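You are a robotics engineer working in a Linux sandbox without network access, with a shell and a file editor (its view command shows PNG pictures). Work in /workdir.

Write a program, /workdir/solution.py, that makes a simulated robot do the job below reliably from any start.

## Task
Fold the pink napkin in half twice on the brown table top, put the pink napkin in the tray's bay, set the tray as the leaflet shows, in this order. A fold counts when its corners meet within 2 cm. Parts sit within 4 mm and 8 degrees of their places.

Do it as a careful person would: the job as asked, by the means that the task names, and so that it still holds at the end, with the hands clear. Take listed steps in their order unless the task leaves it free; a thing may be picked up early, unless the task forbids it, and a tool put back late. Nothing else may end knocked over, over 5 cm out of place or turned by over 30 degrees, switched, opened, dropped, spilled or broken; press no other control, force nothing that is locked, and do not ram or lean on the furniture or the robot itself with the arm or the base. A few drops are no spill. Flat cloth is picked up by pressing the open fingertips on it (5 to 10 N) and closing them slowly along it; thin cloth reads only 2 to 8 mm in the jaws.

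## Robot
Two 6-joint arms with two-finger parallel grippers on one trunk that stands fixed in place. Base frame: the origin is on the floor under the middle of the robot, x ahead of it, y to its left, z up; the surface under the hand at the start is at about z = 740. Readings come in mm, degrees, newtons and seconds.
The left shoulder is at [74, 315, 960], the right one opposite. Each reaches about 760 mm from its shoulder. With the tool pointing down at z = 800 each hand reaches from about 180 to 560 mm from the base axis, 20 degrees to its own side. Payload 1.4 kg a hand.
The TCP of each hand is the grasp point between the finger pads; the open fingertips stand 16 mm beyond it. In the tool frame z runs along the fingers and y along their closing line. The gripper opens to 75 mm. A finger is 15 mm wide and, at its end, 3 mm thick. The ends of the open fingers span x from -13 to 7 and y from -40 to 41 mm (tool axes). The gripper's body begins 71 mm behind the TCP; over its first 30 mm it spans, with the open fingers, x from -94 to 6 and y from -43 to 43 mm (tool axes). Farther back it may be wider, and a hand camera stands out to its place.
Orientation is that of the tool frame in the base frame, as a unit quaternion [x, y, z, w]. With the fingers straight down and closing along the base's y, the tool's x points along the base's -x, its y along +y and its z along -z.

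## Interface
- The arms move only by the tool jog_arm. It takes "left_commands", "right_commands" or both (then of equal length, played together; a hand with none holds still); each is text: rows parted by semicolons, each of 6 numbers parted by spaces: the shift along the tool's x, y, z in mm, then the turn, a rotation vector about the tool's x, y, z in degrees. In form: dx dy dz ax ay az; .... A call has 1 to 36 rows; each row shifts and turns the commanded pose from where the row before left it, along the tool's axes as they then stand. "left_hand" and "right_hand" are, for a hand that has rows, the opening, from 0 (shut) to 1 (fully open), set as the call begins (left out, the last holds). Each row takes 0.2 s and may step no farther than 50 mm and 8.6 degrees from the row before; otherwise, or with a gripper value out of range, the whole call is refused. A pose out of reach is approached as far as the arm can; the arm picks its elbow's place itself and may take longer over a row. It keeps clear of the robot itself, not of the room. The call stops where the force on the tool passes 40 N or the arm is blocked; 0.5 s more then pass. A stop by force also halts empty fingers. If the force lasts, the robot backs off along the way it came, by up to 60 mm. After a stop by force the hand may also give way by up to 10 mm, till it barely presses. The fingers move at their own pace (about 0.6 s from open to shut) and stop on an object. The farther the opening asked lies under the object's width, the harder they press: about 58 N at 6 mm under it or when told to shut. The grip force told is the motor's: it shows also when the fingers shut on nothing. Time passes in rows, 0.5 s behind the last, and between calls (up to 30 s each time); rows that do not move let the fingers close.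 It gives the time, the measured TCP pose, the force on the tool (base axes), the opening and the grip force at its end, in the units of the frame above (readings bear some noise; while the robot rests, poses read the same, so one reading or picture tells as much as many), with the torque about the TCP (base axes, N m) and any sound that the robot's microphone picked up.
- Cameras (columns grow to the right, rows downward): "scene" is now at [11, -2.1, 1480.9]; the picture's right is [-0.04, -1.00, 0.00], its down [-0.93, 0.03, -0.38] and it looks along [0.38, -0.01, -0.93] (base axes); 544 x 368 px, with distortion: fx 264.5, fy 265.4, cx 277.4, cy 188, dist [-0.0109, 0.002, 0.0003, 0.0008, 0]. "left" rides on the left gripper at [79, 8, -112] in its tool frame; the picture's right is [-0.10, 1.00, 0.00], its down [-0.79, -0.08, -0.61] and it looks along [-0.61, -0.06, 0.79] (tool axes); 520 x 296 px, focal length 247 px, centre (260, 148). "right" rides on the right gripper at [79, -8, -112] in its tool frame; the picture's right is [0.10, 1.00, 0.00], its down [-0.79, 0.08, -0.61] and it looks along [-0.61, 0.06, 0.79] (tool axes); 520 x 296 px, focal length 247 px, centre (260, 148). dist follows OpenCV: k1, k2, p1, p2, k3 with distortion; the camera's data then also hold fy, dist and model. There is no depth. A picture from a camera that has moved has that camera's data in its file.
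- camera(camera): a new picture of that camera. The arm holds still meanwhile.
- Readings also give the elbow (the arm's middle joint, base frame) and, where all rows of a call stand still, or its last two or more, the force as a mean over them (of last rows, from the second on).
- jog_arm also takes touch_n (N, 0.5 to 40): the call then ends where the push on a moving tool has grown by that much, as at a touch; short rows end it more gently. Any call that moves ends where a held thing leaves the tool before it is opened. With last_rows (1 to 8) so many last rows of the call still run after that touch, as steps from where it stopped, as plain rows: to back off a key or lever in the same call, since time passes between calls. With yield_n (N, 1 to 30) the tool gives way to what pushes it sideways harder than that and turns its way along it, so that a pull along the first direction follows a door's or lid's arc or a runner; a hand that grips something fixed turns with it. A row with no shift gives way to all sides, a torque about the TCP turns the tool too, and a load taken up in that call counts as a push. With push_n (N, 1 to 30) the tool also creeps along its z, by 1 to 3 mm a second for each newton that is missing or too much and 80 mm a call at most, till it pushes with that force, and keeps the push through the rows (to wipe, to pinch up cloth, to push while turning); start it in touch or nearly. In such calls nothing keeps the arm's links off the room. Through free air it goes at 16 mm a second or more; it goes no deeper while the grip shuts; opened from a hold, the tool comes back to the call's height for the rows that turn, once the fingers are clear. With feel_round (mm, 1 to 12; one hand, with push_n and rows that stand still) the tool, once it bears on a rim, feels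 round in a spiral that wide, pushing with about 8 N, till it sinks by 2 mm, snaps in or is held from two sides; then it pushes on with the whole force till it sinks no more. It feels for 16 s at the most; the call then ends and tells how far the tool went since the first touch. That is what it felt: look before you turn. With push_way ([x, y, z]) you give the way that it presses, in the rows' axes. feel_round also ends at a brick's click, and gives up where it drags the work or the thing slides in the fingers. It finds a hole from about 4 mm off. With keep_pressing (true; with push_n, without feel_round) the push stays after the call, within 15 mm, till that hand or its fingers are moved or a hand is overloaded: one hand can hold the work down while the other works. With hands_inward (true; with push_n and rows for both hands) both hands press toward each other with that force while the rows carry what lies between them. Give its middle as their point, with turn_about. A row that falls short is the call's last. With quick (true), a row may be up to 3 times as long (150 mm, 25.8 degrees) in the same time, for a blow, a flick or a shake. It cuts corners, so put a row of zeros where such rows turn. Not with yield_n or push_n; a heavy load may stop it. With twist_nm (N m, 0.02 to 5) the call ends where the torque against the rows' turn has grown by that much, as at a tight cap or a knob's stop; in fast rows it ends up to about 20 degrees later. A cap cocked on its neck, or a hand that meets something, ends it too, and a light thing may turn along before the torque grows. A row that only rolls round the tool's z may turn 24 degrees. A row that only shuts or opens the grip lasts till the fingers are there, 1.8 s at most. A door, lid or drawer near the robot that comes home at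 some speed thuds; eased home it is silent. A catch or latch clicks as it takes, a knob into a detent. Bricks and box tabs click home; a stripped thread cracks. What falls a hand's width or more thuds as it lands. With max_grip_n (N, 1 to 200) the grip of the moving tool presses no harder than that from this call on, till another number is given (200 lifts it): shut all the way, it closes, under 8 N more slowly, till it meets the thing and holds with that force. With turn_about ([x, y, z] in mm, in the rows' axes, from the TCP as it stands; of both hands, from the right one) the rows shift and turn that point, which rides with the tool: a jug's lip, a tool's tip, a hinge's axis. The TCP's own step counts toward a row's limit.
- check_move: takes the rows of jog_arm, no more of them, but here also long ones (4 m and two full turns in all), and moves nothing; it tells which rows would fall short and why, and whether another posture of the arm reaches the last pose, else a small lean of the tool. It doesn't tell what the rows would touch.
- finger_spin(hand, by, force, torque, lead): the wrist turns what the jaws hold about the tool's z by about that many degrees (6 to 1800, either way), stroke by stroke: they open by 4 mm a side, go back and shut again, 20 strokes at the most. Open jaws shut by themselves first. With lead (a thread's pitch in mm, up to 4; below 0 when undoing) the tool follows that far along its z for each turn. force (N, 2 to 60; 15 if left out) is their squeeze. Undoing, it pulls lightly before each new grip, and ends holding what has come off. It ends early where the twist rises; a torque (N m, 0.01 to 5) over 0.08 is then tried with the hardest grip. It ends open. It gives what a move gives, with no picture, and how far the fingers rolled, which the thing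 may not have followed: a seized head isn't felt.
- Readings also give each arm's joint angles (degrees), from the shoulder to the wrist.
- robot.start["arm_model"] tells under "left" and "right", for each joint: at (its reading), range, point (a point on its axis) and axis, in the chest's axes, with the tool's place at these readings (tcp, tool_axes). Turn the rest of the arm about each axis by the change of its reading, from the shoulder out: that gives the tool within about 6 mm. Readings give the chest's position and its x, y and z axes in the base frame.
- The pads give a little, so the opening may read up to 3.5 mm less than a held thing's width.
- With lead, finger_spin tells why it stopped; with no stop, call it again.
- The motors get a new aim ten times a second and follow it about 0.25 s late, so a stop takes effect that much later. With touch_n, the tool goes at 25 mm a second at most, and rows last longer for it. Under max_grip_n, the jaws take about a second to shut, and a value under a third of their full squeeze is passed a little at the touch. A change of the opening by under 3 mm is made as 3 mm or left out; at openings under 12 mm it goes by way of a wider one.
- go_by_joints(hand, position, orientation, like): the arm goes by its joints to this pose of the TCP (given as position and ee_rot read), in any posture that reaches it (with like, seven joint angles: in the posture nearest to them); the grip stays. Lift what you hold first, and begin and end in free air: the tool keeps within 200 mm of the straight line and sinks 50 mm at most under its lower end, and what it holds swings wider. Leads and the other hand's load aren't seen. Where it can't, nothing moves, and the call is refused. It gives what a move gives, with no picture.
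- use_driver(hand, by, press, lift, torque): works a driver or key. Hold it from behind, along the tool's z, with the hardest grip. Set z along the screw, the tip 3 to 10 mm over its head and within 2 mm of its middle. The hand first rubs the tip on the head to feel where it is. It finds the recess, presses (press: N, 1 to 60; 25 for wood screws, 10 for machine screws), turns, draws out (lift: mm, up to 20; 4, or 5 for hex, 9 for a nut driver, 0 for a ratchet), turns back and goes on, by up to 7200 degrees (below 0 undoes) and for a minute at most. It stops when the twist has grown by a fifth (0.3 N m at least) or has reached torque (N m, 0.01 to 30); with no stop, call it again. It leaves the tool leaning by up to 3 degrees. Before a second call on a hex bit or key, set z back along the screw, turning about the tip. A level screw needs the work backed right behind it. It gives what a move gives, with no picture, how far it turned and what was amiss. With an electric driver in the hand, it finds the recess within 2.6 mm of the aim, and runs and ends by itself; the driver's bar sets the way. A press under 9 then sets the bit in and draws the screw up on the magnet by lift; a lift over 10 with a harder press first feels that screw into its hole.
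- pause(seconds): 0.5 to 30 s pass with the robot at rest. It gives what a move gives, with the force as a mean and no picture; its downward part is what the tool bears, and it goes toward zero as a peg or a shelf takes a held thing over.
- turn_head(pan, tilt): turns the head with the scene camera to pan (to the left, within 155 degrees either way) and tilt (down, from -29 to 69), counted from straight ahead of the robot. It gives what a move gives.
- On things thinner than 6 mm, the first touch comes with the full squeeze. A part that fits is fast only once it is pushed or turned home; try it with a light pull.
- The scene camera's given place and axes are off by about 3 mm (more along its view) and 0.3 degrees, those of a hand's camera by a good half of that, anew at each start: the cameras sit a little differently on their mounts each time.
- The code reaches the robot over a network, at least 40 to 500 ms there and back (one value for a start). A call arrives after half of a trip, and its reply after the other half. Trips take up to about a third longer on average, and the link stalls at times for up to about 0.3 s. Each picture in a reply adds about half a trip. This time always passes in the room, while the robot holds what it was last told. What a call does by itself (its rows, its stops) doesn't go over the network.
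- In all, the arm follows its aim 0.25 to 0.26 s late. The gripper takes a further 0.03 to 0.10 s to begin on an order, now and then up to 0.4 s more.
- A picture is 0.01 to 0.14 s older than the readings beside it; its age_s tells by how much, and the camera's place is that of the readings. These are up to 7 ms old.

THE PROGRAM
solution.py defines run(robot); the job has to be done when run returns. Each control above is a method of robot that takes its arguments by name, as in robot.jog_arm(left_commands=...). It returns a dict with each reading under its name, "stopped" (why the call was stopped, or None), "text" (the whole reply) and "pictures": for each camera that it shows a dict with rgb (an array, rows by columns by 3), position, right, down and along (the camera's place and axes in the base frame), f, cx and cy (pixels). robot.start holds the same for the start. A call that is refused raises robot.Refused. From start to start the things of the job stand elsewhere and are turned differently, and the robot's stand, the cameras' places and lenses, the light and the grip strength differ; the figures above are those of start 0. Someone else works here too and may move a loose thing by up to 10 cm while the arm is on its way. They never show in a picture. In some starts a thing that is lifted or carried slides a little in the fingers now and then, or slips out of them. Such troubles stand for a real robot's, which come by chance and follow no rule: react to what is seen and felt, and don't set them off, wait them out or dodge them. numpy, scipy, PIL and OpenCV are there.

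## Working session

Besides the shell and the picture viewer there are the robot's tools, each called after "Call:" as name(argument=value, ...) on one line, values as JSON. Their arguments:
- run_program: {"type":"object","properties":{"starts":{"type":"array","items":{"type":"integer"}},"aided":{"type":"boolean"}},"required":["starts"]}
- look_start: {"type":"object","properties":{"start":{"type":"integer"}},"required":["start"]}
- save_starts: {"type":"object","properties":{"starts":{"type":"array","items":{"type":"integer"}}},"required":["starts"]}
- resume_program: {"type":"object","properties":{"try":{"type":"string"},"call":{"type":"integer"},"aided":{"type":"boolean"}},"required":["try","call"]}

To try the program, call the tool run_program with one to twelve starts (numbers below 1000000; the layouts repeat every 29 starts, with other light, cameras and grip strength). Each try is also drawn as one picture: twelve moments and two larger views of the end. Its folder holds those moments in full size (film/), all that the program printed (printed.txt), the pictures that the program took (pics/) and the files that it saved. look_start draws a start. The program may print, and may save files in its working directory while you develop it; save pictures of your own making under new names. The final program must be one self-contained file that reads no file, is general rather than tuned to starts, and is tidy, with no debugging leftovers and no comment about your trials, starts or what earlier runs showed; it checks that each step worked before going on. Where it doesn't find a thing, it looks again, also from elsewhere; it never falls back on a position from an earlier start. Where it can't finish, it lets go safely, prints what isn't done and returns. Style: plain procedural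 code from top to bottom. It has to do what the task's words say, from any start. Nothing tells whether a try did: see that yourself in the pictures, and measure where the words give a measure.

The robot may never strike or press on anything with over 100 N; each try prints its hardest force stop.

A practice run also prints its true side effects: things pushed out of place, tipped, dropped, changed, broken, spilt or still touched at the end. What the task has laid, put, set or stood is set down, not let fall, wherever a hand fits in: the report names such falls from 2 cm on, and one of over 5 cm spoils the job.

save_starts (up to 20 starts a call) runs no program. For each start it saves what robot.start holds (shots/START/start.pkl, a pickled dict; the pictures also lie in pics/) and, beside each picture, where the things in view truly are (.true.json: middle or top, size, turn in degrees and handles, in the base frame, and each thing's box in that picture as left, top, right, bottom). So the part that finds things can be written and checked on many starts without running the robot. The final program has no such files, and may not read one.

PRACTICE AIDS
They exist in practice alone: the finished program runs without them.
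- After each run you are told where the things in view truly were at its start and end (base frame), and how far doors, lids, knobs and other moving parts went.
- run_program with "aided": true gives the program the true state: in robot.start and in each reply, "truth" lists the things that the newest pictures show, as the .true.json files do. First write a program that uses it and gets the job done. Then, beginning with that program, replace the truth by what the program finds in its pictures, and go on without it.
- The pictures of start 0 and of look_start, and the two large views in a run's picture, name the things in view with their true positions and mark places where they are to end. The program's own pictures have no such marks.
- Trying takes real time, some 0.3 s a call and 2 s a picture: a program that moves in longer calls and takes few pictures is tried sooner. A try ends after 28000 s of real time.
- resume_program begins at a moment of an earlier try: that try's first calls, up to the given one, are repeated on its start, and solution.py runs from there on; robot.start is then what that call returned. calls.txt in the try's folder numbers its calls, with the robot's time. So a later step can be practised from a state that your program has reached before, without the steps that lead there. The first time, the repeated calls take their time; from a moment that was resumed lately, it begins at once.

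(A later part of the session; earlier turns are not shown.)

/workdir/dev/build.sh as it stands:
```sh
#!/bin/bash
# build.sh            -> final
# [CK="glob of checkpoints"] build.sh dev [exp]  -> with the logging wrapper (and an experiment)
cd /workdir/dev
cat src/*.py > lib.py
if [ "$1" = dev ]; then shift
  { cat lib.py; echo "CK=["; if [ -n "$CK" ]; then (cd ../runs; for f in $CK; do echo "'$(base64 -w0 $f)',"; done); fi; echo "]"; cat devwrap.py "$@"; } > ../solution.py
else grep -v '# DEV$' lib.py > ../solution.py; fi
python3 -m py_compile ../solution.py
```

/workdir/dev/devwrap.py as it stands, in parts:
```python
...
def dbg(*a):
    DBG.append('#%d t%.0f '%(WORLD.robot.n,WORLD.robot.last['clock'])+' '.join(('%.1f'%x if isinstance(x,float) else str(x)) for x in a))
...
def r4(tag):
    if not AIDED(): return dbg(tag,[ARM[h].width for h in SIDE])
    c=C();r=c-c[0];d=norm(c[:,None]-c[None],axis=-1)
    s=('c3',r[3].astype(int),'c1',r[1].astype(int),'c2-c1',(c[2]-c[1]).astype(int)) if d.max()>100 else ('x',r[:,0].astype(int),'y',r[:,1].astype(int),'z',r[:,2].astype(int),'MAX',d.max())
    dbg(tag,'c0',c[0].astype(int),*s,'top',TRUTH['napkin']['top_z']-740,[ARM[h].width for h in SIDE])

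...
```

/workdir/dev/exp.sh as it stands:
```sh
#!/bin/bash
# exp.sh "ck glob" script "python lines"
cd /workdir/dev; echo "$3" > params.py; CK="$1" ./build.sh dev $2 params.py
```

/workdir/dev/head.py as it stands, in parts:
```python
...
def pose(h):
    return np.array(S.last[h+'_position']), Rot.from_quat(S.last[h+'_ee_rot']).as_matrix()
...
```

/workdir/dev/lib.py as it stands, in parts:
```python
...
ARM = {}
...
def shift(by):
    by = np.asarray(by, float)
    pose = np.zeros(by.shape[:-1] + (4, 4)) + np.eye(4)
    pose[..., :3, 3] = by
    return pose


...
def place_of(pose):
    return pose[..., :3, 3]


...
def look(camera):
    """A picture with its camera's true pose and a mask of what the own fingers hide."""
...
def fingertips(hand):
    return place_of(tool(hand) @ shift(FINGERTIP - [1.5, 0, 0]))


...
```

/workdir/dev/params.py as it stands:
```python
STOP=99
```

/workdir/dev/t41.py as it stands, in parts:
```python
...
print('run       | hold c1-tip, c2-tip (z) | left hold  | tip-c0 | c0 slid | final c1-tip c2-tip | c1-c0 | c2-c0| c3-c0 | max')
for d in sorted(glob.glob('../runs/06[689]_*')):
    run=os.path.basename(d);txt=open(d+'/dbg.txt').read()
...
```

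Call:
run_program(starts=[180,181,182,183,185,187,188,190,191,195,196,197], aided=true)

```text
start 180: the program ran to its end; ended at 1301 s after 569 calls; force stops 0; side effects: none; picture: runs/070_start180/film.png
truly, at the start (base frame, mm): pink napkin middle [566.0, 45.0, 740.0], its own corners [[401.0, 214.0, 741.0], [400.0, -109.0, 741.0], [722.0, -116.0, 744.0], [724.0, 206.0, 741.0]], 100% lying open; brown table top top [690.0, 50.0, 740.0], turned -90.0 degrees; tray's bay top [465.0, -275.0, 748.0], turned -90.0 degrees; toasting flute middle [682.0, 405.0, 799.0], turned 106.0 degrees; copper bottle sleeve middle [443.0, 311.0, 762.0], turned 62.0 degrees; slim vase middle [442.0, 495.0, 782.0], turned -53.0 degrees; toasting flute middle [606.0, 280.0, 799.0], turned 132.0 degrees; small sparkling wine bottle middle [528.0, 261.0, 832.0], turned -83.0 degrees; silk rose middle [589.0, 500.0, 749.0], turned -17.0 degrees; oak toast tray middle [500.0, -275.0, 754.0], turned -90.0 degrees; rose block middle [510.0, 435.0, 761.0], turned -90.0 degrees
truly, at the end (base frame, mm): pink napkin middle [451.0, -220.0, 756.0], its own corners [[506.0, -124.0, 779.0], [492.0, -137.0, 773.0], [498.0, -162.0, 759.0], [509.0, -133.0, 772.0]], 27% lying open; brown table top top [690.0, 50.0, 740.0], turned -90.0 degrees; tray's bay top [465.0, -275.0, 748.0], turned -90.0 degrees; toasting flute middle [682.0, 405.0, 799.0], turned 106.0 degrees; copper bottle sleeve middle [601.0, -242.0, 770.0], turned -32.0 degrees; slim vase middle [601.0, -315.0, 790.0], turned -42.0 degrees; toasting flute middle [606.0, 280.0, 799.0], turned 132.0 degrees; small sparkling wine bottle middle [601.0, -241.0, 844.0], turned -155.0 degrees; silk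 rose middle [402.0, 28.0, 749.0], turned -118.0 degrees; rose block middle [510.0, 435.0, 761.0], turned -90.0 degrees
A mishap: no hand can take the vase.
A mishap: no hand can take the vase.
A mishap: the right hand finds no way.
A mishap: the right hand finds no way.
A mishap: the right hand finds no way.
A mishap: the right hand finds no way.
A mishap: the right hand finds no way.
A mishap: the right hand finds no way.
A mishap: the right hand finds no way.
A mishap: the right hand finds no way.
Stopped, because the right hand finds no way. Not done: set the rose, set the flute, set the flute.

start 181: the program ran to its end; ended at 1741 s after 798 calls; force stops 0; side effects: none; picture: runs/070_start181/film.png
truly, at the start (base frame, mm): pink napkin middle [506.0, 103.0, 740.0], its own corners [[336.0, 267.0, 741.0], [344.0, -56.0, 741.0], [666.0, -54.0, 743.0], [660.0, 268.0, 741.0]], 100% lying open; brown table top top [640.0, 100.0, 740.0], turned -90.0 degrees; tray's bay top [415.0, -225.0, 748.0], turned -90.0 degrees; toasting flute middle [369.0, 297.0, 799.0], turned -90.0 degrees; copper bottle sleeve middle [347.0, 378.0, 762.0], turned 32.0 degrees; slim vase middle [565.0, 308.0, 782.0], turned -173.0 degrees; toasting flute middle [349.0, 572.0, 799.0], turned -71.0 degrees; small sparkling wine bottle middle [493.0, 328.0, 832.0], turned 60.0 degrees; silk rose middle [616.0, 484.0, 749.0], turned -143.0 degrees; oak toast tray middle [450.0, -225.0, 754.0], turned -90.0 degrees; rose block middle [460.0, 485.0, 761.0], turned -90.0 degrees
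truly, at the end (base frame, mm): pink napkin middle [419.0, -195.0, 752.0], its own corners [[479.0, -101.0, 750.0], [508.0, -132.0, 749.0], [510.0, -135.0, 749.0], [480.0, -110.0, 749.0]], 28% lying open; brown table top top [640.0, 100.0, 740.0], turned -90.0 degrees; tray's bay top [415.0, -226.0, 748.0], turned -90.0 degrees; toasting flute middle [553.0, -124.0, 807.0], turned -174.0 degrees; copper bottle sleeve middle [553.0, -195.0, 770.0], turned -121.0 degrees; slim vase middle [552.0, -266.0, 790.0], turned -169.0 degrees; toasting flute middle [552.0, -329.0, 807.0], turned -117.0 degrees; small sparkling wine bottle middle [553.0, -196.0, 844.0], turned 40.0 degrees; silk rose middle [553.0, -265.0, 820.0], turned 127.0 degrees; rose block middle [458.0, 487.0, 761.0], turned -90.0 degrees; oak toast tray middle [450.0, -226.0, 754.0], turned -90.0 degrees
A mishap: the bottle is not where it was.

start 182: the program ran to its end; ended at 1449 s after 686 calls; force stops 0; side effects: none; picture: runs/070_start182/film.png
truly, at the start (base frame, mm): pink napkin middle [530.0, -10.0, 740.0], its own corners [[373.0, 166.0, 741.0], [357.0, -157.0, 741.0], [678.0, -178.0, 743.0], [695.0, 144.0, 741.0]], 100% lying open; brown table top top [690.0, 0.0, 740.0], turned -90.0 degrees; tray's bay top [465.0, -325.0, 748.0], turned -90.0 degrees; toasting flute middle [579.0, 256.0, 799.0], turned -102.0 degrees; copper bottle sleeve middle [343.0, 218.0, 762.0], turned 179.0 degrees; slim vase middle [408.0, 386.0, 782.0], turned -73.0 degrees; toasting flute middle [441.0, 288.0, 799.0], turned -103.0 degrees; small sparkling wine bottle middle [749.0, 272.0, 832.0], turned -163.0 degrees; silk rose middle [669.0, 370.0, 749.0], turned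 -100.0 degrees; rose block middle [510.0, 385.0, 761.0], turned -90.0 degrees; oak toast tray middle [500.0, -325.0, 754.0], turned -90.0 degrees
truly, at the end (base frame, mm): pink napkin middle [465.0, -323.0, 753.0], its own corners [[532.0, -242.0, 749.0], [541.0, -246.0, 749.0], [542.0, -248.0, 750.0], [535.0, -243.0, 749.0]], 26% lying open; brown table top top [690.0, 0.0, 740.0], turned -90.0 degrees; tray's bay top [465.0, -325.0, 748.0], turned -90.0 degrees; toasting flute middle [602.0, -223.0, 807.0], turned 116.0 degrees; copper bottle sleeve middle [603.0, -294.0, 770.0], turned 145.0 degrees; slim vase middle [603.0, -364.0, 790.0], turned -104.0 degrees; toasting flute middle [602.0, -427.0, 807.0], turned -123.0 degrees; small sparkling wine bottle middle [604.0, -294.0, 844.0], turned 153.0 degrees; silk rose middle [605.0, -365.0, 820.0], turned 129.0 degrees; rose block middle [510.0, 385.0, 761.0], turned -90.0 degrees; oak toast tray middle [500.0, -325.0, 754.0], turned -90.0 degrees
A mishap: the fingers have missed the sleeve.
A mishap: stopped in row 4 (right hand): the held thing left the tool; the commanded pose is now the measured one.
A mishap: stopped in row 2 (left hand): the arm was blocked; the commanded pose is now the measured one.

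start 183: the program ran to its end; ended at 775 s after 305 calls; force stops 0; side effects: none; picture: runs/070_start183/film.png
truly, at the start (base frame, mm): pink napkin middle [475.0, -96.0, 740.0], its own corners [[310.0, 74.0, 741.0], [308.0, -250.0, 741.0], [631.0, -259.0, 742.0], [634.0, 65.0, 741.0]], 100% lying open; brown table top top [640.0, -100.0, 740.0], turned -90.0 degrees; tray's bay top [415.0, -425.0, 748.0], turned -90.0 degrees; toasting flute middle [535.0, 146.0, 799.0], turned -105.0 degrees; copper bottle sleeve middle [346.0, 203.0, 762.0], turned 100.0 degrees; slim vase middle [652.0, 219.0, 782.0], turned -82.0 degrees; toasting flute middle [363.0, 344.0, 799.0], turned -76.0 degrees; small sparkling wine bottle middle [621.0, 155.0, 832.0], turned 81.0 degrees; silk rose middle [398.0, 57.0, 750.0], turned -168.0 degrees; rose block middle [460.0, 285.0, 761.0], turned -90.0 degrees; oak toast tray middle [450.0, -425.0, 754.0], turned -90.0 degrees
truly, at the end (base frame, mm): pink napkin middle [458.0, -82.0, 742.0], its own corners [[520.0, 86.0, 746.0], [542.0, -231.0, 742.0], [541.0, -239.0, 742.0], [521.0, 82.0, 741.0]], 51% lying open; brown table top top [640.0, -100.0, 740.0], turned -90.0 degrees; tray's bay top [415.0, -425.0, 748.0], turned -90.0 degrees; toasting flute middle [535.0, 146.0, 799.0], turned -105.0 degrees; copper bottle sleeve middle [346.0, 203.0, 762.0], turned 100.0 degrees; slim vase middle [652.0, 219.0, 782.0], turned -82.0 degrees; toasting flute middle [363.0, 344.0, 799.0], turned -76.0 degrees; small sparkling wine bottle middle [621.0, 155.0, 832.0], turned 81.0 degrees; silk rose middle [542.0, 388.0, 749.0], turned -151.0 degrees; oak toast tray middle [450.0, -425.0, 754.0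], turned -90.0 degrees; rose block middle [460.0, 285.0, 761.0], turned -90.0 degrees
A mishap: the fingers have missed the napkin.
A mishap: the fingers have missed the napkin.
A mishap: the fingers have missed the napkin.
A mishap: the left hand finds no way.
A mishap: the left hand finds no way.
A mishap: the left hand finds no way.
A mishap: the left hand finds no way.
A mishap: the left hand finds no way.
Stopped, because the left hand finds no way. Not done: fold it again, put it in the bay, set the sleeve, set the bottle, set the vase, set the rose, set the flute, set the flute.

start 185: the program ran to its end; ended at 1224 s after 619 calls; force stops 0; side effects: none; picture: runs/070_start185/film.png
truly, at the start (base frame, mm): pink napkin middle [425.0, 54.0, 740.0], its own corners [[260.0, 224.0, 741.0], [258.0, -100.0, 741.0], [581.0, -109.0, 742.0], [584.0, 215.0, 741.0]], 100% lying open; brown table top top [590.0, 50.0, 740.0], turned -90.0 degrees; tray's bay top [365.0, -275.0, 748.0], turned -90.0 degrees; toasting flute middle [357.0, 271.0, 799.0], turned -171.0 degrees; copper bottle sleeve middle [250.0, 291.0, 762.0], turned -137.0 degrees; slim vase middle [561.0, 456.0, 782.0], turned 146.0 degrees; toasting flute middle [517.0, 287.0, 799.0], turned 173.0 degrees; small sparkling wine bottle middle [326.0, 409.0, 832.0], turned -156.0 degrees; silk rose middle [501.0, 424.0, 749.0], turned 68.0 degrees; rose block middle [414.0, 376.0, 761.0], turned -85.0 degrees; oak toast tray middle [400.0, -275.0, 754.0], turned -90.0 degrees
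truly, at the end (base frame, mm): pink napkin middle [371.0, -265.0, 752.0], its own corners [[442.0, -179.0, 750.0], [443.0, -187.0, 750.0], [443.0, -191.0, 751.0], [442.0, -185.0, 749.0]], 26% lying open; brown table top top [590.0, 50.0, 740.0], turned -90.0 degrees; tray's bay top [365.0, -276.0, 748.0], turned -90.0 degrees; toasting flute middle [503.0, -175.0, 807.0], turned 77.0 degrees; copper bottle sleeve middle [502.0, -245.0, 770.0], turned 73.0 degrees; slim vase middle [503.0, -315.0, 790.0], turned 87.0 degrees; toasting flute middle [501.0, -379.0, 807.0], turned 169.0 degrees; small sparkling wine bottle middle [502.0, -244.0, 844.0], turned 113.0 degrees; silk rose middle [501.0, -315.0, 820.0], turned 68.0 degrees; rose block middle [414.0, 376.0, 761.0], turned -85.0 degrees; oak toast tray middle [400.0, -276.0, 754.0], turned -90.0 degrees

start 187: the program ran to its end; ended at 1860 s after 1001 calls; force stops 0; side effects: none; picture: runs/070_start187/film.png
truly, at the start (base frame, mm): pink napkin middle [444.0, -39.0, 740.0], its own corners [[278.0, 129.0, 741.0], [279.0, -194.0, 741.0], [601.0, -199.0, 743.0], [601.0, 123.0, 741.0]], 100% lying open; brown table top top [640.0, -50.0, 740.0], turned -90.0 degrees; tray's bay top [415.0, -375.0, 748.0], turned -90.0 degrees; toasting flute middle [445.0, 158.0, 799.0], turned 94.0 degrees; copper bottle sleeve middle [393.0, 252.0, 762.0], turned -13.0 degrees; slim vase middle [615.0, 168.0, 782.0], turned 174.0 degrees; toasting flute middle [484.0, 230.0, 799.0], turned -159.0 degrees; small sparkling wine bottle middle [342.0, 347.0, 832.0], turned -97.0 degrees; silk rose middle [518.0, 426.0, 749.0], turned 141.0 degrees; rose block middle [460.0, 335.0,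 761.0], turned -90.0 degrees; oak toast tray middle [450.0, -375.0, 754.0], turned -90.0 degrees
truly, at the end (base frame, mm): pink napkin middle [420.0, -362.0, 752.0], its own corners [[495.0, -283.0, 750.0], [495.0, -280.0, 751.0], [497.0, -288.0, 751.0], [493.0, -288.0, 749.0]], 26% lying open; brown table top top [640.0, -50.0, 740.0], turned -90.0 degrees; tray's bay top [415.0, -375.0, 748.0], turned -90.0 degrees; toasting flute middle [552.0, -478.0, 807.0], turned 28.0 degrees; copper bottle sleeve middle [553.0, -344.0, 770.0], turned -135.0 degrees; slim vase middle [553.0, -415.0, 790.0], turned 160.0 degrees; toasting flute middle [553.0, -275.0, 807.0], turned -35.0 degrees; small sparkling wine bottle middle [554.0, -344.0, 844.0], turned 142.0 degrees; silk rose middle [552.0, -414.0, 820.0], turned 73.0 degrees; rose block middle [461.0, 337.0, 761.0], turned -91.0 degrees; oak toast tray middle [450.0, -376.0, 754.0], turned -90.0 degrees
A mishap: the sleeve does not go in.
A mishap: the flute does not go in.

start 188: the program ran to its end; ended at 1472 s after 776 calls; force stops 0; side effects: none; picture: runs/070_start188/film.png
truly, at the start (base frame, mm): pink napkin middle [525.0, -96.0, 740.0], its own corners [[360.0, 74.0, 741.0], [358.0, -250.0, 741.0], [681.0, -259.0, 742.0], [684.0, 65.0, 741.0]], 100% lying open; brown table top top [690.0, -100.0, 740.0], turned -90.0 degrees; tray's bay top [465.0, -425.0, 748.0], turned -90.0 degrees; toasting flute middle [362.0, 231.0, 799.0], turned 100.0 degrees; copper bottle sleeve middle [398.0, 328.0, 762.0], turned -61.0 degrees; slim vase middle [658.0, 325.0, 782.0], turned 38.0 degrees; toasting flute middle [516.0, 144.0, 799.0], turned 151.0 degrees; small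 sparkling wine bottle middle [661.0, 153.0, 832.0], turned 83.0 degrees; silk rose middle [381.0, 156.0, 749.0], turned 83.0 degrees; oak toast tray middle [500.0, -425.0, 754.0], turned -90.0 degrees; rose block middle [510.0, 285.0, 761.0], turned -90.0 degrees
truly, at the end (base frame, mm): pink napkin middle [452.0, -494.0, 755.0], its own corners [[545.0, -457.0, 749.0], [554.0, -439.0, 749.0], [553.0, -458.0, 750.0], [518.0, -434.0, 749.0]], 24% lying open; brown table top top [690.0, -100.0, 740.0], turned -90.0 degrees; tray's bay top [465.0, -425.0, 748.0], turned -90.0 degrees; toasting flute middle [602.0, -323.0, 807.0], turned -6.0 degrees; copper bottle sleeve middle [602.0, -393.0, 770.0], turned -162.0 degrees; slim vase middle [602.0, -464.0, 790.0], turned 8.0 degrees; toasting flute middle [603.0, -526.0, 807.0], turned 110.0 degrees; small sparkling wine bottle middle [603.0, -393.0, 844.0], turned 12.0 degrees; silk rose middle [603.0, -465.0, 820.0], turned 120.0 degrees; oak toast tray middle [500.0, -425.0, 754.0], turned -90.0 degrees; rose block middle [510.0, 285.0, 761.0], turned -90.0 degrees
A mishap: the sleeve is not where it was.

start 190: the program ran to its end; ended at 1251 s after 575 calls; force stops 0; side effects: none; picture: runs/070_start190/film.png
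truly, at the start (base frame, mm): pink napkin middle [525.0, 4.0, 740.0], its own corners [[360.0, 174.0, 741.0], [358.0, -150.0, 741.0], [681.0, -159.0, 742.0], [684.0, 165.0, 741.0]], 100% lying open; brown table top top [690.0, 0.0, 740.0], turned -90.0 degrees; tray's bay top [465.0, -325.0, 748.0], turned -90.0 degrees; toasting flute middle [453.0, 302.0, 799.0], turned 121.0 degrees; copper bottle sleeve middle [668.0, 258.0, 762.0], turned -72.0 degrees; slim vase middle [411.0, 373.0, 782.0], turned -29.0 degrees; toasting flute middle [364.0, 223.0, 799.0], turned -146.0 degrees; small sparkling wine bottle middle [758.0, 259.0, 832.0], turned 18.0 degrees; silk rose middle [532.0, 156.0, 750.0], turned 134.0 degrees; rose block middle [510.0, 385.0, 761.0], turned -90.0 degrees
truly, at the end (base frame, mm): pink napkin middle [467.0, -317.0, 752.0], its own corners [[527.0, -224.0, 749.0], [526.0, -228.0, 750.0], [539.0, -244.0, 750.0], [528.0, -229.0, 749.0]], 27% lying open; brown table top top [690.0, 0.0, 740.0], turned -90.0 degrees; tray's bay top [465.0, -325.0, 748.0], turned -90.0 degrees; toasting flute middle [453.0, 302.0, 799.0], turned 121.0 degrees; copper bottle sleeve middle [601.0, -292.0, 770.0], turned -143.0 degrees; slim vase middle [603.0, -364.0, 790.0], turned -38.0 degrees; toasting flute middle [395.0, 472.0, 799.0], turned -96.0 degrees; small sparkling wine bottle middle [602.0, -292.0, 844.0], turned -52.0 degrees; silk rose middle [407.0, -23.0, 749.0], turned -123.0 degrees; rose block middle [510.0, 385.0, 761.0], turned -90.0 degrees; oak toast tray middle [500.0, -325.0, 754.0], turned -90.0 degrees
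A mishap: the bottle has slipped out.
A mishap: the right hand finds no way.
A mishap: the right hand finds no way.
A mishap: the right hand finds no way.
A mishap: the right hand finds no way.
A mishap: the right hand finds no way.
A mishap: the right hand finds no way.
A mishap: the right hand finds no way.
A mishap: the right hand finds no way.
Stopped, because the right hand finds no way. Not done: set the rose, set the flute, set the flute.

start 191: the program ran to its end; ended at 1537 s after 718 calls; force stops 0; side effects: none; picture: runs/070_start191/film.png
truly, at the start (base frame, mm): pink napkin middle [425.0, -96.0, 740.0], its own corners [[260.0, 74.0, 741.0], [258.0, -250.0, 741.0], [581.0, -259.0, 742.0], [584.0, 65.0, 741.0]], 100% lying open; brown table top top [590.0, -100.0, 740.0], turned -90.0 degrees; tray's bay top [365.0, -425.0, 748.0], turned -90.0 degrees; toasting flute middle [322.0, 246.0, 799.0], turned 43.0 degrees; copper bottle sleeve middle [349.0, 155.0, 762.0], turned 0.0 degrees; slim vase middle [477.0, 326.0, 782.0], turned 9.0 degrees; toasting flute middle [240.0, 151.0, 799.0], turned -22.0 degrees; small sparkling wine bottle middle [437.0, 183.0, 832.0], turned -160.0 degrees; silk rose middle [272.0, 55.0, 749.0], turned 150.0 degrees; rose block middle [410.0, 285.0, 761.0], turned -90.0 degrees; oak toast tray middle [400.0, -425.0, 754.0], turned -90.0 degrees
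truly, at the end (base frame, mm): pink napkin middle [371.0, -425.0, 753.0], its own corners [[454.0, -364.0, 749.0], [452.0, -368.0, 750.0], [458.0, -362.0, 749.0], [455.0, -366.0, 749.0]], 26% lying open; brown table top top [590.0, -100.0, 740.0], turned -90.0 degrees; tray's bay top [365.0, -425.0, 748.0], turned -90.0 degrees; toasting flute middle [502.0, -526.0, 807.0], turned 74.0 degrees; copper bottle sleeve middle [502.0, -393.0, 770.0], turned -120.0 degrees; slim vase middle [502.0, -465.0, 790.0], turned -61.0 degrees; toasting flute middle [502.0, -323.0, 807.0], turned -95.0 degrees; small sparkling wine bottle middle [503.0, -393.0, 844.0], turned 138.0 degrees; silk rose middle [501.0, -464.0, 820.0], turned 60.0 degrees; oak toast tray middle [400.0, -425.0, 754.0], turned -90.0 degrees; rose block middle [410.0, 285.0, 761.0], turned -90.0 degrees
A mishap: the left hand finds no way.
A mishap: the left hand finds no way.
A mishap: the fingers have missed the sleeve.

start 195: the program ran to its end; ended at 1375 s after 648 calls; force stops 0; side effects: toast napkin on the floor; picture: runs/070_start195/film.png
truly, at the start (base frame, mm): pink napkin middle [533.0, -9.0, 740.0], its own corners [[370.0, 162.0, 741.0], [365.0, -162.0, 741.0], [687.0, -172.0, 743.0], [693.0, 150.0, 741.0]], 100% lying open; brown table top top [690.0, 0.0, 740.0], turned -90.0 degrees; tray's bay top [465.0, -325.0, 748.0], turned -90.0 degrees; toasting flute middle [594.0, 264.0, 799.0], turned -78.0 degrees; copper bottle sleeve middle [510.0, 268.0, 762.0], turned -69.0 degrees; slim vase middle [505.0, 510.0, 782.0], turned -66.0 degrees; toasting flute middle [742.0, 350.0, 799.0], turned -63.0 degrees; small sparkling wine bottle middle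 [432.0, 391.0, 832.0], turned 82.0 degrees; silk rose middle [397.0, 270.0, 749.0], turned -180.0 degrees; oak toast tray middle [500.0, -325.0, 754.0], turned -90.0 degrees; rose block middle [510.0, 385.0, 761.0], turned -90.0 degrees
truly, at the end (base frame, mm): pink napkin middle [330.0, -459.0, 8.0], its own corners [[238.0, -410.0, 8.0], [213.0, -385.0, 1.0], [212.0, -438.0, 3.0], [323.0, -610.0, 1.0]], 36% lying open; brown table top top [690.0, 0.0, 740.0], turned -90.0 degrees; tray's bay top [465.0, -325.0, 748.0], turned -90.0 degrees; toasting flute middle [602.0, -223.0, 807.0], turned 164.0 degrees; copper bottle sleeve middle [601.0, -293.0, 770.0], turned -145.0 degrees; slim vase middle [603.0, -363.0, 790.0], turned -115.0 degrees; toasting flute middle [602.0, -427.0, 807.0], turned -93.0 degrees; small sparkling wine bottle middle [601.0, -293.0, 844.0], turned 2.0 degrees; silk rose middle [602.0, -364.0, 820.0], turned 80.0 degrees; rose block middle [510.0, 385.0, 761.0], turned -90.0 degrees; oak toast tray middle [500.0, -325.0, 754.0], turned -90.0 degrees

start 196: the program ran to its end; ended at 1397 s after 729 calls; force stops 0; side effects: none; picture: runs/070_start196/film.png
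truly, at the start (base frame, mm): pink napkin middle [525.0, 104.0, 740.0], its own corners [[360.0, 274.0, 741.0], [358.0, -50.0, 741.0], [681.0, -59.0, 742.0], [684.0, 265.0, 741.0]], 100% lying open; brown table top top [690.0, 100.0, 740.0], turned -90.0 degrees; tray's bay top [465.0, -225.0, 748.0], turned -90.0 degrees; toasting flute middle [565.0, 314.0, 799.0], turned -140.0 degrees; copper bottle sleeve middle [394.0, 404.0, 762.0], turned -71.0 degrees; slim vase middle [417.0, 502.0, 782.0], turned 147.0 degrees; toasting flute middle [630.0, 575.0, 799.0], turned 121.0 degrees; small sparkling wine bottle middle [733.0, 363.0, 832.0], turned 40.0 degrees; silk rose middle [448.0, 301.0, 750.0], turned 40.0 degrees; rose block middle [510.0, 485.0, 761.0], turned -90.0 degrees; oak toast tray middle [500.0, -225.0, 754.0], turned -90.0 degrees
truly, at the end (base frame, mm): pink napkin middle [462.0, -206.0, 754.0], its own corners [[515.0, -110.0, 750.0], [506.0, -128.0, 751.0], [536.0, -136.0, 749.0], [510.0, -104.0, 749.0]], 27% lying open; brown table top top [690.0, 100.0, 740.0], turned -90.0 degrees; tray's bay top [465.0, -225.0, 748.0], turned -90.0 degrees; toasting flute middle [602.0, -122.0, 807.0], turned 106.0 degrees; copper bottle sleeve middle [602.0, -193.0, 770.0], turned -153.0 degrees; slim vase middle [602.0, -263.0, 790.0], turned 117.0 degrees; toasting flute middle [602.0, -327.0, 807.0], turned 80.0 degrees; small sparkling wine bottle middle [601.0, -193.0, 844.0], turned -17.0 degrees; silk rose middle [600.0, -263.0, 820.0], turned 121.0 degrees; rose block middle [510.0, 485.0, 761.0], turned -90.0 degrees
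A mishap: the left hand finds no way.

start 197: the program ran to its end; ended at 599 s after 167 calls; force stops 0; side effects: none; picture: runs/070_start197/film.png
truly, at the start (base frame, mm): pink napkin middle [425.0, -96.0, 740.0], its own corners [[260.0, 74.0, 741.0], [258.0, -250.0, 741.0], [581.0, -259.0, 742.0], [584.0, 65.0, 741.0]], 100% lying open; brown table top top [590.0, -100.0, 740.0], turned -90.0 degrees; tray's bay top [365.0, -425.0, 748.0], turned -90.0 degrees; toasting flute middle [540.0, 262.0, 799.0], turned 11.0 degrees; copper bottle sleeve middle [321.0, 348.0, 762.0], turned -155.0 degrees; slim vase middle [250.0, 104.0, 782.0], turned -166.0 degrees; toasting flute middle [319.0, 106.0, 799.0], turned 24.0 degrees; small sparkling wine bottle middle [296.0, 235.0, 832.0], turned 138.0 degrees; silk rose middle [501.0, 148.0, 749.0], turned 45.0 degrees; rose block middle [410.0, 285.0, 761.0], turned -90.0 degrees; oak toast tray middle [400.0, -425.0, 754.0], turned -90.0 degrees
truly, at the end (base frame, mm): pink napkin middle [425.0, -96.0, 740.0], its own corners [[260.0, 74.0, 741.0], [258.0, -250.0, 741.0], [581.0, -259.0, 742.0], [584.0, 65.0, 741.0]], 100% lying open; brown table top top [590.0, -100.0, 740.0], turned -90.0 degrees; tray's bay top [365.0, -425.0, 748.0], turned -90.0 degrees; toasting flute middle [540.0, 262.0, 799.0], turned 11.0 degrees; copper bottle sleeve middle [321.0, 348.0, 762.0], turned -155.0 degrees; slim vase middle [250.0, 104.0, 782.0], turned -166.0 degrees; toasting flute middle [319.0, 106.0, 799.0], turned 24.0 degrees; small sparkling wine bottle middle [296.0, 235.0, 832.0], turned 138.0 degrees; silk rose middle [501.0, 148.0, 749.0], turned 45.0 degrees; oak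 toast tray middle [400.0, -425.0, 754.0], turned -90.0 degrees; rose block middle [410.0, 285.0, 761.0], turned -90.0 degrees
A mishap: the left hand finds no way.
A mishap: the left hand finds no way.
A mishap: the left hand finds no way.
A mishap: the left hand finds no way.
A mishap: the left hand finds no way.
A mishap: the left hand finds no way.
A mishap: the left hand finds no way.
A mishap: the left hand finds no way.
Stopped, because the left hand finds no way. Not done: turn the napkin over, fold it, fold it again, put it in the bay, set the sleeve, set the bottle, set the vase, set the rose, set the flute, set the flute.
```

```bash
cd /workdir/runs; for d in 070*; do echo == $d; grep -h -E " (NAP2|end|tips|NAP3|quarter|again|scooped|there|NAP4|MISHAP|STOPPED) " $d/dbg.txt | awk '/CHECKPOINT 4/{exit}1' | cut -d' ' -f1,3- | cut -c1-150 | head -12; done | grep -v "finds no way"
```

```text
== 070_start180
#117 NAP2 c0 [513 231 741] c3 [ 0 -4  0] c1 [  22 -317    1] c2-c1 [-1 -9  0] top 14.0 [16.2, 16.2]
#143 end [146.7 196.5   0. ] guess [153.8 201. ] c [144 192 141 120 137 116 144 187] holds [-134.2   33.2] [-29.8  29. ]
#144 tips -29,-38,13 -122,-65,27 miss 6,0,4 -4,-2,2
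#149 NAP3 c0 [514 108 741] x [  0 -12  -7   1] y [ 0 -6 -5 -8] z [0 2 2 0] MAX 13.6 top 27.0 [13.9, 24.1]
#155 quarter [448.7 -52.2 740. ] 170.5 156.4
#172   again 1.7
#178 scooped c0 [514 108 742] x [  0 -11  -8   0] y [ 0 -6 -2 -8] z [ 0  1  2 -1] MAX 12.6 top 35.0 [0.0, 1.6]
#182 there c0 [ 507 -124  778] x [  0 -15  -9   2] y [  0 -13 -38  -9] z [  0  -5 -19  -6] MAX 43.4 top 50.0 [0.0, 1.6]
#184 NAP4 c0 [ 507 -124  779] x [  0 -15  -9   2] y [  0 -13 -38  -9] z [  0  -6 -20  -7] MAX 43.9 top 48.0 [0.0, 15.6]
#351 MISHAP no hand can take the vase
#354 MISHAP no hand can take the vase
== 070_start181
#104 MISHAP the bottle is not where it was
#159 NAP2 c0 [523 283 742] c3 [ 0 -5 -1] c1 [   4 -316    0] c2-c1 [ -1 -12   0] top 15.0 [16.0, 16.2]
#186 end [173.7 184.6   0. ] guess [153.8 200.5] c [145 195 139 122 133 116 147 188] holds [-136.1   30.5] [-30.2  30.4]
#187 tips -3,-50,13 -103,-71,25 miss 4,-1,3 -2,0,3
#192 NAP3 c0 [516 154 742] x [ 0 20 24  1] y [  0 -18 -22  -8] z [ 0 -1 -1 -1] MAX 32.6 top 40.0 [14.0, 24.0]
#198 quarter [452.8 -12.7 740. ] 169.0 155.6
#213   again 2.8
#219 scooped c0 [516 154 742] x [ 0 22 25  1] y [  0 -20 -24  -8] z [ 0 -1 -1 -1] MAX 34.7 top 38.0 [0.0, 2.5]
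#223 there c0 [ 478 -100  750] x [ 0 29 32  1] y [  0 -30 -32  -9] z [ 0 -1 -1 -1] MAX 45.3 top 38.0 [0.0, 2.5]
#225 NAP4 c0 [ 478 -100  750] x [ 0 29 31  1] y [  0 -31 -34  -9] z [ 0 -1 -1 -1] MAX 46.0 top 32.0 [0.0, 16.5]
== 070_start182
#54 MISHAP the fingers have missed the sleeve
#121 NAP2 c0 [524 184 741] c3 [ 2 -4  0] c1 [   7 -316    1] c2-c1 [ -2 -11   0] top 15.0 [16.3, 16.2]
#149 end [152.5 228.4   0. ] guess [151.3 237.9] c [153 224 142 156 138 151 156 219] holds [-132.1   33.5] [-30.6  27.5]
#150 tips -32,-32,13 -126,-55,24 miss 6,1,1 -3,-1,2
#155 NAP3 c0 [518  93 741] x [0 6 5 2] y [ 0 -1 -4 -5] z [0 0 1 0] MAX 6.5 top 38.0 [13.9, 24.1]
#161 quarter [442.9 -61.8 740. ] 160.5 156.5
#175 STOPPED stopped in row 4 (right hand): the held thing left the tool; the commanded pose is now the measured one {'right_hand': 0.16}
#175 MISHAP stopped in row 4 (right hand): the held thing left the tool; the commanded pose is now the measured one
#189 quarter [444.5 -52.6 740. ] 157.4 148.7
#199 scooped c0 [517  95 741] x [0 7 6 2] y [ 0 -1 -2 -4] z [0 0 1 0] MAX 7.1 top 38.0 [0.0, 3.3]
#203 there c0 [ 533 -242  749] x [0 9 9 2] y [ 0 -4 -6 -1] z [0 0 1 0] MAX 10.9 top 48.0 [0.0, 3.1]
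#205 NAP4 c0 [ 533 -242  749] x [0 8 9 2] y [ 0 -4 -6 -1] z [0 0 1 0] MAX 10.9 top 47.0 [0.0, 16.2]
== 070_start183
#119 NAP2 c0 [525  80 746] c3 [ 0 -3 -5] c1 [  -1 -318   -4] c2-c1 [-1 -8  1] top 15.0 [16.4, 16.4]
#135 MISHAP the fingers have missed the napkin
#153 MISHAP the fingers have missed the napkin
#208 MISHAP the fingers have missed the napkin
== 070_start185
#97 NAP2 c0 [521 242 742] c3 [-1 -6 -1] c1 [  -1 -318    0] c2-c1 [ -2 -10   1] top 15.0 [16.4, 16.2]
#127 end [153.6 190.9   0. ] guess [156.9 199.3] c [143 196 135 121 132 117 143 189] holds [-139.    30.6] [-25.9  31.2]
#128 tips -21,-41,9 -126,-60,25 miss 5,0,3 -4,0,-1
#133 NAP3 c0 [516 110 742] x [ 0  0 -2 -1] y [ 0 -3 -6 -7] z [ 0  1  2 -1] MAX 7.1 top 26.0 [13.9, 23.9]
#139 quarter [447.3 -53.2 740. ] 157.1 158.2
#153 scooped c0 [515 112 742] x [ 0  0 -2 -1] y [ 0 -3 -5 -8] z [ 0  1  2 -1] MAX 8.1 top 30.0 [0.0, 3.6]
#157 there c0 [ 441 -178  750] x [0 1 1 0] y [  0  -8 -12  -6] z [ 0  0  1 -1] MAX 12.1 top 38.0 [0.0, 3.6]
#159 NAP4 c0 [ 441 -177  750] x [0 2 1 0] y [  0  -8 -12  -7] z [ 0  0  1 -1] MAX 12.1 top 36.0 [0.0, 15.7]
== 070_start187
#119 NAP2 c0 [534 157 742] c3 [-3 -5 -1] c1 [  -9 -318    0] c2-c1 [-4 -8  1] top 14.0 [16.2, 16.3]
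#146 end [147.1 262.1   0. ] guess [150.5 258.8] c [143 251 141 174 135 171 140 245] holds [-129.5   33.4] [-29.9  30.3]
#147 tips -28,-23,12 -120,-42,24 miss 6,2,3 -3,1,3
#152 NAP3 c0 [515  89 742] x [ 0  0  1 -3] y [ 0  8  4 -6] z [ 0  1  4 -1] MAX 14.5 top 23.0 [13.8, 24.1]
#158 quarter [436.  -55.3 740. ] 164.6 157.7
#169 scooped c0 [514  91 742] x [ 0  1  3 -3] y [ 0  8  3 -7] z [ 0  1  4 -1] MAX 15.7 top 30.0 [0.0, 3.3]
#173 there c0 [ 495 -283  750] x [ 0  0  2 -3] y [ 0  3 -6 -5] z [ 0  1  1 -1] MAX 9.2 top 42.0 [0.0, 2.5]
#175 NAP4 c0 [ 494 -282  750] x [ 0  0  3 -2] y [ 0  2 -6 -5] z [ 0  1  1 -1] MAX 8.5 top 29.0 [0.0, 15.6]
#341 MISHAP the sleeve does not go in
#861 MISHAP the flute does not go in
== 070_start188
#181 NAP2 c0 [540  81 741] c3 [-33  11   0] c1 [ -24 -319    2] c2-c1 [-1  7 -2] top 16.0 [16.2, 16.2]
#207 end [154.2 281.3   0. ] guess [153.1 285.4] c [147 275 149 208 149 209 112 284] holds [-131.7   28.1] [-28.3  27.2]
#208 tips -19,-30,14 -119,-49,29 miss 6,1,6 1,1,3
#213 NAP3 c0 [529  53 741] x [  0   8  18 -35] y [ 0 20 -4  7] z [0 0 0 0] MAX 54.1 top 20.0 [13.8, 24.0]
#219 quarter [455.  -96.1 740. ] 177.9 167.4
#236 scooped c0 [529  53 741] x [  0   9  18 -36] y [ 0 21 -3  8] z [0 0 0 0] MAX 55.1 top 36.0 [0.0, 3.8]
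#240 there c0 [ 563 -361  749] x [  0   0   0 -29] y [ 0 20  4 17] z [ 0 13 17  0] MAX 36.0 top 68.0 [0.0, 2.7]
#242 NAP4 c0 [ 553 -432  749] x [  0   6   8 -31] y [ 0 19  2 17] z [0 0 1 0] MAX 41.8 top 101.0 [0.0, 15.7]
#250 MISHAP the sleeve is not where it was
== 070_start190
#159 NAP2 c0 [523 195 741] c3 [ 2 -5  0] c1 [  -4 -317    1] c2-c1 [ -1 -10   0] top 15.0 [16.0, 16.3]
#185 end [148.1 224.9   0. ] guess [154.  219.6] c [141 220 143 142 140 137 144 214] holds [-137.4   34. ] [-27.9  29.7]
#186 tips -22,-33,14 -128,-56,28 miss 6,-4,5 1,1,3
#191 NAP3 c0 [517  98 741] x [ 0 -6 -3  2] y [ 0  0 -4 -6] z [0 1 4 0] MAX 10.0 top 27.0 [13.8, 24.1]
#197 quarter [450.2 -61.1 740. ] 159.5 158.3
#210   again 2.6
#216 scooped c0 [516  99 741] x [ 0 -6 -3  3] y [ 0 -1 -4 -6] z [0 1 2 0] MAX 10.3 top 35.0 [0.0, 2.6]
#220 there c0 [ 527 -224  749] x [ 0 -1 12  1] y [  0  -4 -20  -5] z [0 1 2 0] MAX 23.4 top 48.0 [0.0, 2.6]
#222 NAP4 c0 [ 527 -224  749] x [ 0 -1 12  1] y [  0  -4 -20  -5] z [0 1 1 0] MAX 23.3 top 37.0 [0.0, 16.5]
#308 STOPPED stopped in row 6 (left hand): the held thing left the tool; the commanded pose is now the measured one {}
#308 MISHAP the bottle has slipped out
== 070_start191
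#170 NAP2 c0 [520  86 744] c3 [ 3 -5 -3] c1 [  -7 -315   -2] c2-c1 [ -2 -12   0] top 15.0 [15.7, 16.0]
#197 end [149.1 289.8   0. ] guess [154.2 288.7] c [129 281 131 211 127 207 133 277] holds [-135.    29.7] [-30.4  30.5]
#198 tips -14,-30,12 -113,-48,24 miss 4,-2,3 -3,-1,3
#203 NAP3 c0 [509  45 743] x [ 0 -8  2  3] y [ 0  2  4 -6] z [ 0  0  4 -2] MAX 13.7 top 36.0 [13.8, 24.0]
#209 quarter [ 442.7 -103.4  740. ] 160.9 155.4
#222   again 2.6
#227 scooped c0 [509  45 742] x [ 0 -7  2  2] y [ 0  2  5 -5] z [ 0  1  0 -1] MAX 11.6 top 42.0 [0.0, 2.6]
#231 there c0 [ 454 -364  749] x [ 0 -2  4  0] y [ 0 -5  1 -2] z [0 1 0 0] MAX 8.5 top 63.0 [0.0, 2.6]
#233 NAP4 c0 [ 454 -364  749] x [ 0 -2  4  0] y [ 0 -4  2 -2] z [0 1 0 0] MAX 8.5 top 39.0 [0.0, 16.6]
#266 MISHAP the fingers have missed the sleeve
== 070_start195
#89 NAP2 c0 [546 176 742] c3 [ 1 -4 -1] c1 [  33 -315    0] c2-c1 [ -1 -10   1] top 15.0 [16.2, 15.8]
#116 end [154.1 304.1   0. ] guess [152.9 261.3] c [144 299 138 219 131 215 145 288] holds [-133.6   28. ] [-29.9  28.6]
#119 tips -17,-58,32 -105,-76,46 miss 12,-7,24 -2,-22,22
#124 NAP3 c0 [537 152 742] x [ 0  6 21  3] y [  0 -11 -24 -15] z [ 0 29 28 -1] MAX 42.4 top 32.0 [13.9, 23.9]
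#130 quarter [481.1 -20.9 740. ] 175.5 161.0
#139 scooped c0 [537 151 741] x [ 0  2 18  2] y [  0  20 -11 -14] z [0 0 0 0] MAX 34.9 top 26.0 [0.0, 5.0]
#143 there c0 [ 543 -246  750] x [ 0  2 14 -1] y [  0  20 -11  -1] z [ 0 -1 -1 -1] MAX 33.2 top 45.0 [0.0, 4.9]
#145 NAP4 c0 [ 527 -306  750] x [ 0  1 16  0] y [  0  21 -10  -1] z [ 0 -1  1 -1] MAX 34.5 top 97.0 [0.0, 15.8]
== 070_start196
#170 NAP2 c0 [514 271 741] c3 [  1 -10   0] c1 [  19 -316    0] c2-c1 [-13 -17   3] top 15.0 [16.3, 16.3]
#199 end [136.4 200.    0. ] guess [150.  201.4] c [126 211 129 128 146 128 127 202] holds [-128.9   34.1] [-30.1  28.1]
#200 tips -18,-50,12 -111,-80,25 miss 3,-1,3 -2,0,2
#205 NAP3 c0 [492 155 742] x [ 0 -3 17  2] y [  0 -19 -16 -12] z [ 0 25 21 -1] MAX 31.5 top 35.0 [14.2, 24.0]
#211 quarter [437.9 -19.1 740. ] 176.3 153.8
#226   again 3.0
#232 scooped c0 [493 155 742] x [  0 -13  17   1] y [  0   0 -10 -13] z [ 0  0 -1 -1] MAX 31.6 top 35.0 [0.0, 3.2]
#236 there c0 [ 515 -110  750] x [ 0 -9 21 -5] y [  0 -19 -27   6] z [ 0  1 -1 -1] MAX 42.0 top 46.0 [0.0, 3.2]
#238 NAP4 c0 [ 515 -110  750] x [ 0 -9 21 -5] y [  0 -18 -26   6] z [ 0  1 -1 -1] MAX 41.2 top 40.0 [0.0, 16.2]
== 070_start197
```

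```bash
cd /workdir/dev; sed -i "s/06\[689\]_\*/070_*/" t41.py; python3 t41.py; cat t50.py | head -30
```

```text
run       | hold c1-tip, c2-tip (z) | left hold  | tip-c0 | c0 slid | final c1-tip c2-tip | c1-c0 | c2-c0| c3-c0 | max
070  180 |   23 -13   20 -17  32 | -104   4  -95 -20 |  -31 -36  13 |    5  -2 |   24  34   29  35 |  -12  -5   -7  -4    0  -8  13
070  181 |   21  -7   15 -15  31 | -106   0 -100 -21 |   -3 -50  14 |    5  -6 |   23  34   27  30 |   20 -18   24 -22    1  -8  32
070  182 |   30 -11   25 -17  29 | -102   6  -94 -22 |  -33 -31  14 |    4  -5 |   36  35   35  32 |    6  -1    5  -4    2  -5   6
070  185 |   12  -9    9 -14  34 | -113  -1 -105 -20 |  -20 -42  10 |    6 -10 |   19  41   17  38 |    0  -3   -2  -6   -1  -7   7
070  187 |   27 -16   22 -18  31 | -100   3  -92 -20 |  -28 -23  14 |    4  -7 |   30  32   31  28 |    0   8    1   4   -3  -6  14
070  188 |   32 -15   32  -9  34 | -103   1  -99 -24 |  -17 -31  15 |   -1   2 |   29  58   40  35 |    7  20   18  -3  -35   5  54
070  190 |   21  -9   18 -16  29 | -110   4 -105 -26 |  -21 -34  14 |    4   1 |   17  36   20  32 |   -6   0   -3  -4    2  -6  10
070  191 |   11 -12    8 -17  32 | -105  -1  -98 -21 |  -13 -31  14 |    4  -6 |    9  34   19  36 |   -8   2    2   4    3  -6  13
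070  195 |   25  -9   19 -15  34 | -104  -1  -89  -9 |  -23 -56  34 |    4   9 |   28  45   42  30 |    5 -12   18 -26    1 -15  42
070  196 |   16  -6   33 -10  23 |  -99   6  -94 -25 |  -21 -48  13 |    0   4 |   17  30   37  31 |   -4 -19   16 -17    1 -12  31
from off import *
import glob,re,os
ims=[]
for pat in sys.argv[1:]:
  for d in sorted(glob.glob('../runs/'+pat)):
    run=os.path.basename(d);txt=open(d+'/dbg.txt').read()
    m=re.findall(r'#(\d+) t\d+ NAP3 c0 \[(.*?)\]',txt)
    if not m: continue
    n=int(m[-1][0]);c=np.array(m[-1][1].split(),float)
    vs=[v for v in views(run,'scene') if v.n>=n]
    if not vs: continue
    v=vs[0];g=cells(c[:2]-[200,200],c[:2]+[40,40],1)[::-1,::-1]+4*UP
    im=sample(v.rgb,project(v,g))[...,::-1].astype(np.uint8).copy();cv2.putText(im,run[2:3]+' '+run[9:],(2,12),0,.45,(0,255,0),1);ims.append(im)
mont(ims,6,'/tmp/m.png')
```

```bash
cd /workdir/dev; python3 t50.py '070_*'; ls; ls ../runs | sed 's/_.*//' | uniq -c | awk '{printf "%s:%s ",$2,$1}'
```

```text
a.py
b.py
boxcal.py
build.sh
cal.pkl
cal.py
cal2.py
data.py
devwrap.py
e1.py
e2.py
e3.py
e4.py
e5.py
e6.py
e7.py
ef.py
exp.sh
g_left.png
g_right.png
head.py
ins.sh
kin.py
kin0.py
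lg.py
lib.py
m.png
mont.py
none.py
off.py
old_40_napkin.py
ortho.py
params.py
partsdev.py
pick.py
see.sh
src
src_065
src_066
src_068
src_069
t.py
t10.py
t11.py
t12.py
t13.py
t14.py
t2.py
t20.py
t21.py
t22.py
t23.py
t24.py
t25.py
t26.py
t27.py
t28.py
t29.py
t3.py
t4.py
t40.py
t41.py
t42.py
t43.py
t44.py
t45.py
t46.py
t47.py
t48.py
t49.py
t5.py
t50.py
t51.py
t6.py
t7.py
t8.py
t9.py
t_cal.py
t_cal2.py
t_gap.py
t_k.py
t_k2.py
tab.py
x1.py
x10.py
x10h.py
x11.py
x12.py
x13.py
x14.py
x15.py
x16.py
x16h.py
x17.py
x18.py
x19.py
x2.py
x20.py
x21.py
x21h.py
x22h.py
x23h.py
x24.py
x25.py
x26.py
x27.py
x3.py
x30.py
x31.py
x32.py
x33.py
x4.py
x5.py
x6.py
x7.py
x8.py
x9.py
003:1 004:1 005:1 006:3 007:3 008:3 009:4 010:1 011:2 012:2 013:4 014:4 015:1 016:1 017:1 018:1 019:1 020:1 021:1 022:1 023:1 024:1 025:1 026:1 027:1 028:1 029:1 030:1 031:1 032:1 033:1 034:1 035:1 036:1 037:1 038:1 039:1 040:1 041:1 042:1 043:1 044:1 045:1 046:1 047:1 048:1 049:1 050:1 051:1 052:1 053:1 054:1 055:8 056:1 057:4 058:1 059:1 060:3 061:2 062:2 063:4 064:3 065:6 066:12 067:1 068:12 069:12 070:12 
```

View /tmp/m.png

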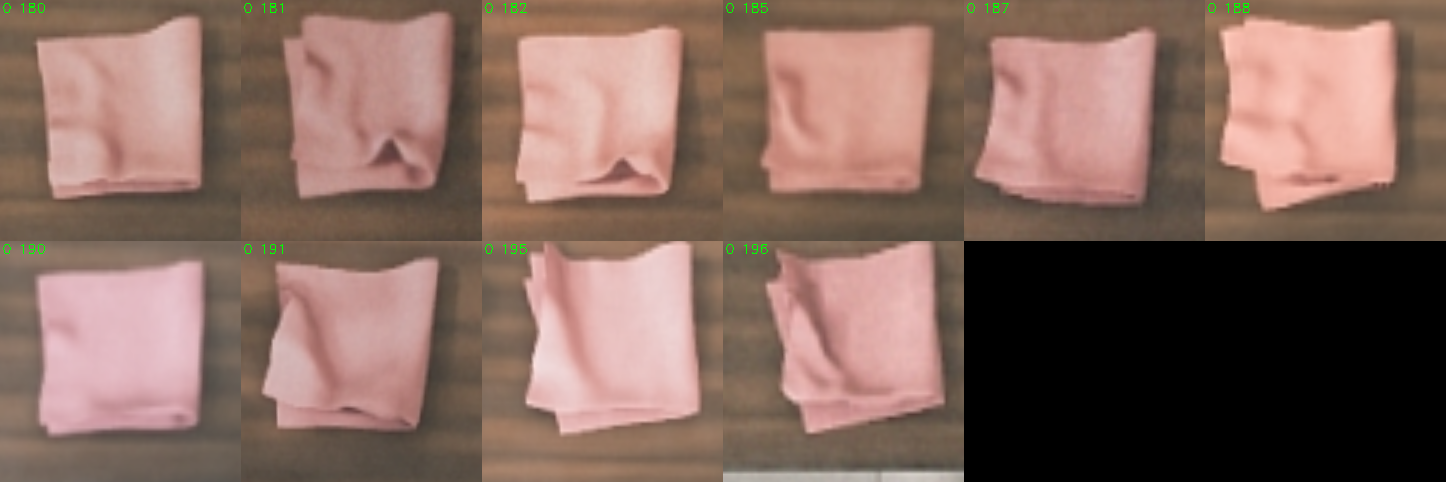

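```bash
cd /workdir/dev; cat > x40.py <<'E'
_clamp=clamp
def clamp(hand,pose,width):
    look('right');look('left');dbg('pre',fingertips(hand),ARM[hand].force,'goal',place_of(pose@shift([0,-width/2,16])))
    _clamp(hand,pose,width)
    look('right');look('left');r4('clamped')
E
./exp.sh "070_*/ck_3.pkl" x40.py "START=3;STOP=4"; grep -h "CHECKPOINT 3" ../runs/070*/dbg.txt | cut -d' ' -f1 | tr '\n' ' '; sed -n '/NAP3/,/NAP4/p' ../runs/070_start180/dbg.txt | cut -c1-150
```

```text
#149 #192 #155 #133 #152 #213 #191 #203 #124 #205 #149 t371 NAP3 c0 [514 108 741] x [  0 -12  -7   1] y [ 0 -6 -5 -8] z [0 2 2 0] MAX 13.6 top 27.0 [13.9, 24.1]
#155 t384 quarter [448.7 -52.2 740. ] 170.5 156.4
#166 t403 still 112 0.1
#170 t412   slide [ 0.4  1.3 -0.5] [-2.  -1.6  1.1]
#172 t416   again 1.7
#175 t420   slide [-1.3  1.2 -2.1] [-1.8 -0.9  0.1]
#176 t421   slide [-0.2  0.3 -1.4] [-1.3 -1.4  1.3]
#178 t424 scooped c0 [514 108 742] x [  0 -11  -8   0] y [ 0 -6 -2 -8] z [ 0  1  2 -1] MAX 12.6 top 35.0 [0.0, 1.6]
#182 t437 there c0 [ 507 -124  778] x [  0 -15  -9   2] y [  0 -13 -38  -9] z [  0  -5 -19  -6] MAX 43.4 top 50.0 [0.0, 1.6]
#184 t442 CHECKPOINT 4
#184 t442 NAP4 c0 [ 507 -124  779] x [  0 -15  -9   2] y [  0 -13 -38  -9] z [  0  -6 -20  -7] MAX 43.9 top 48.0 [0.0, 15.6]
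```

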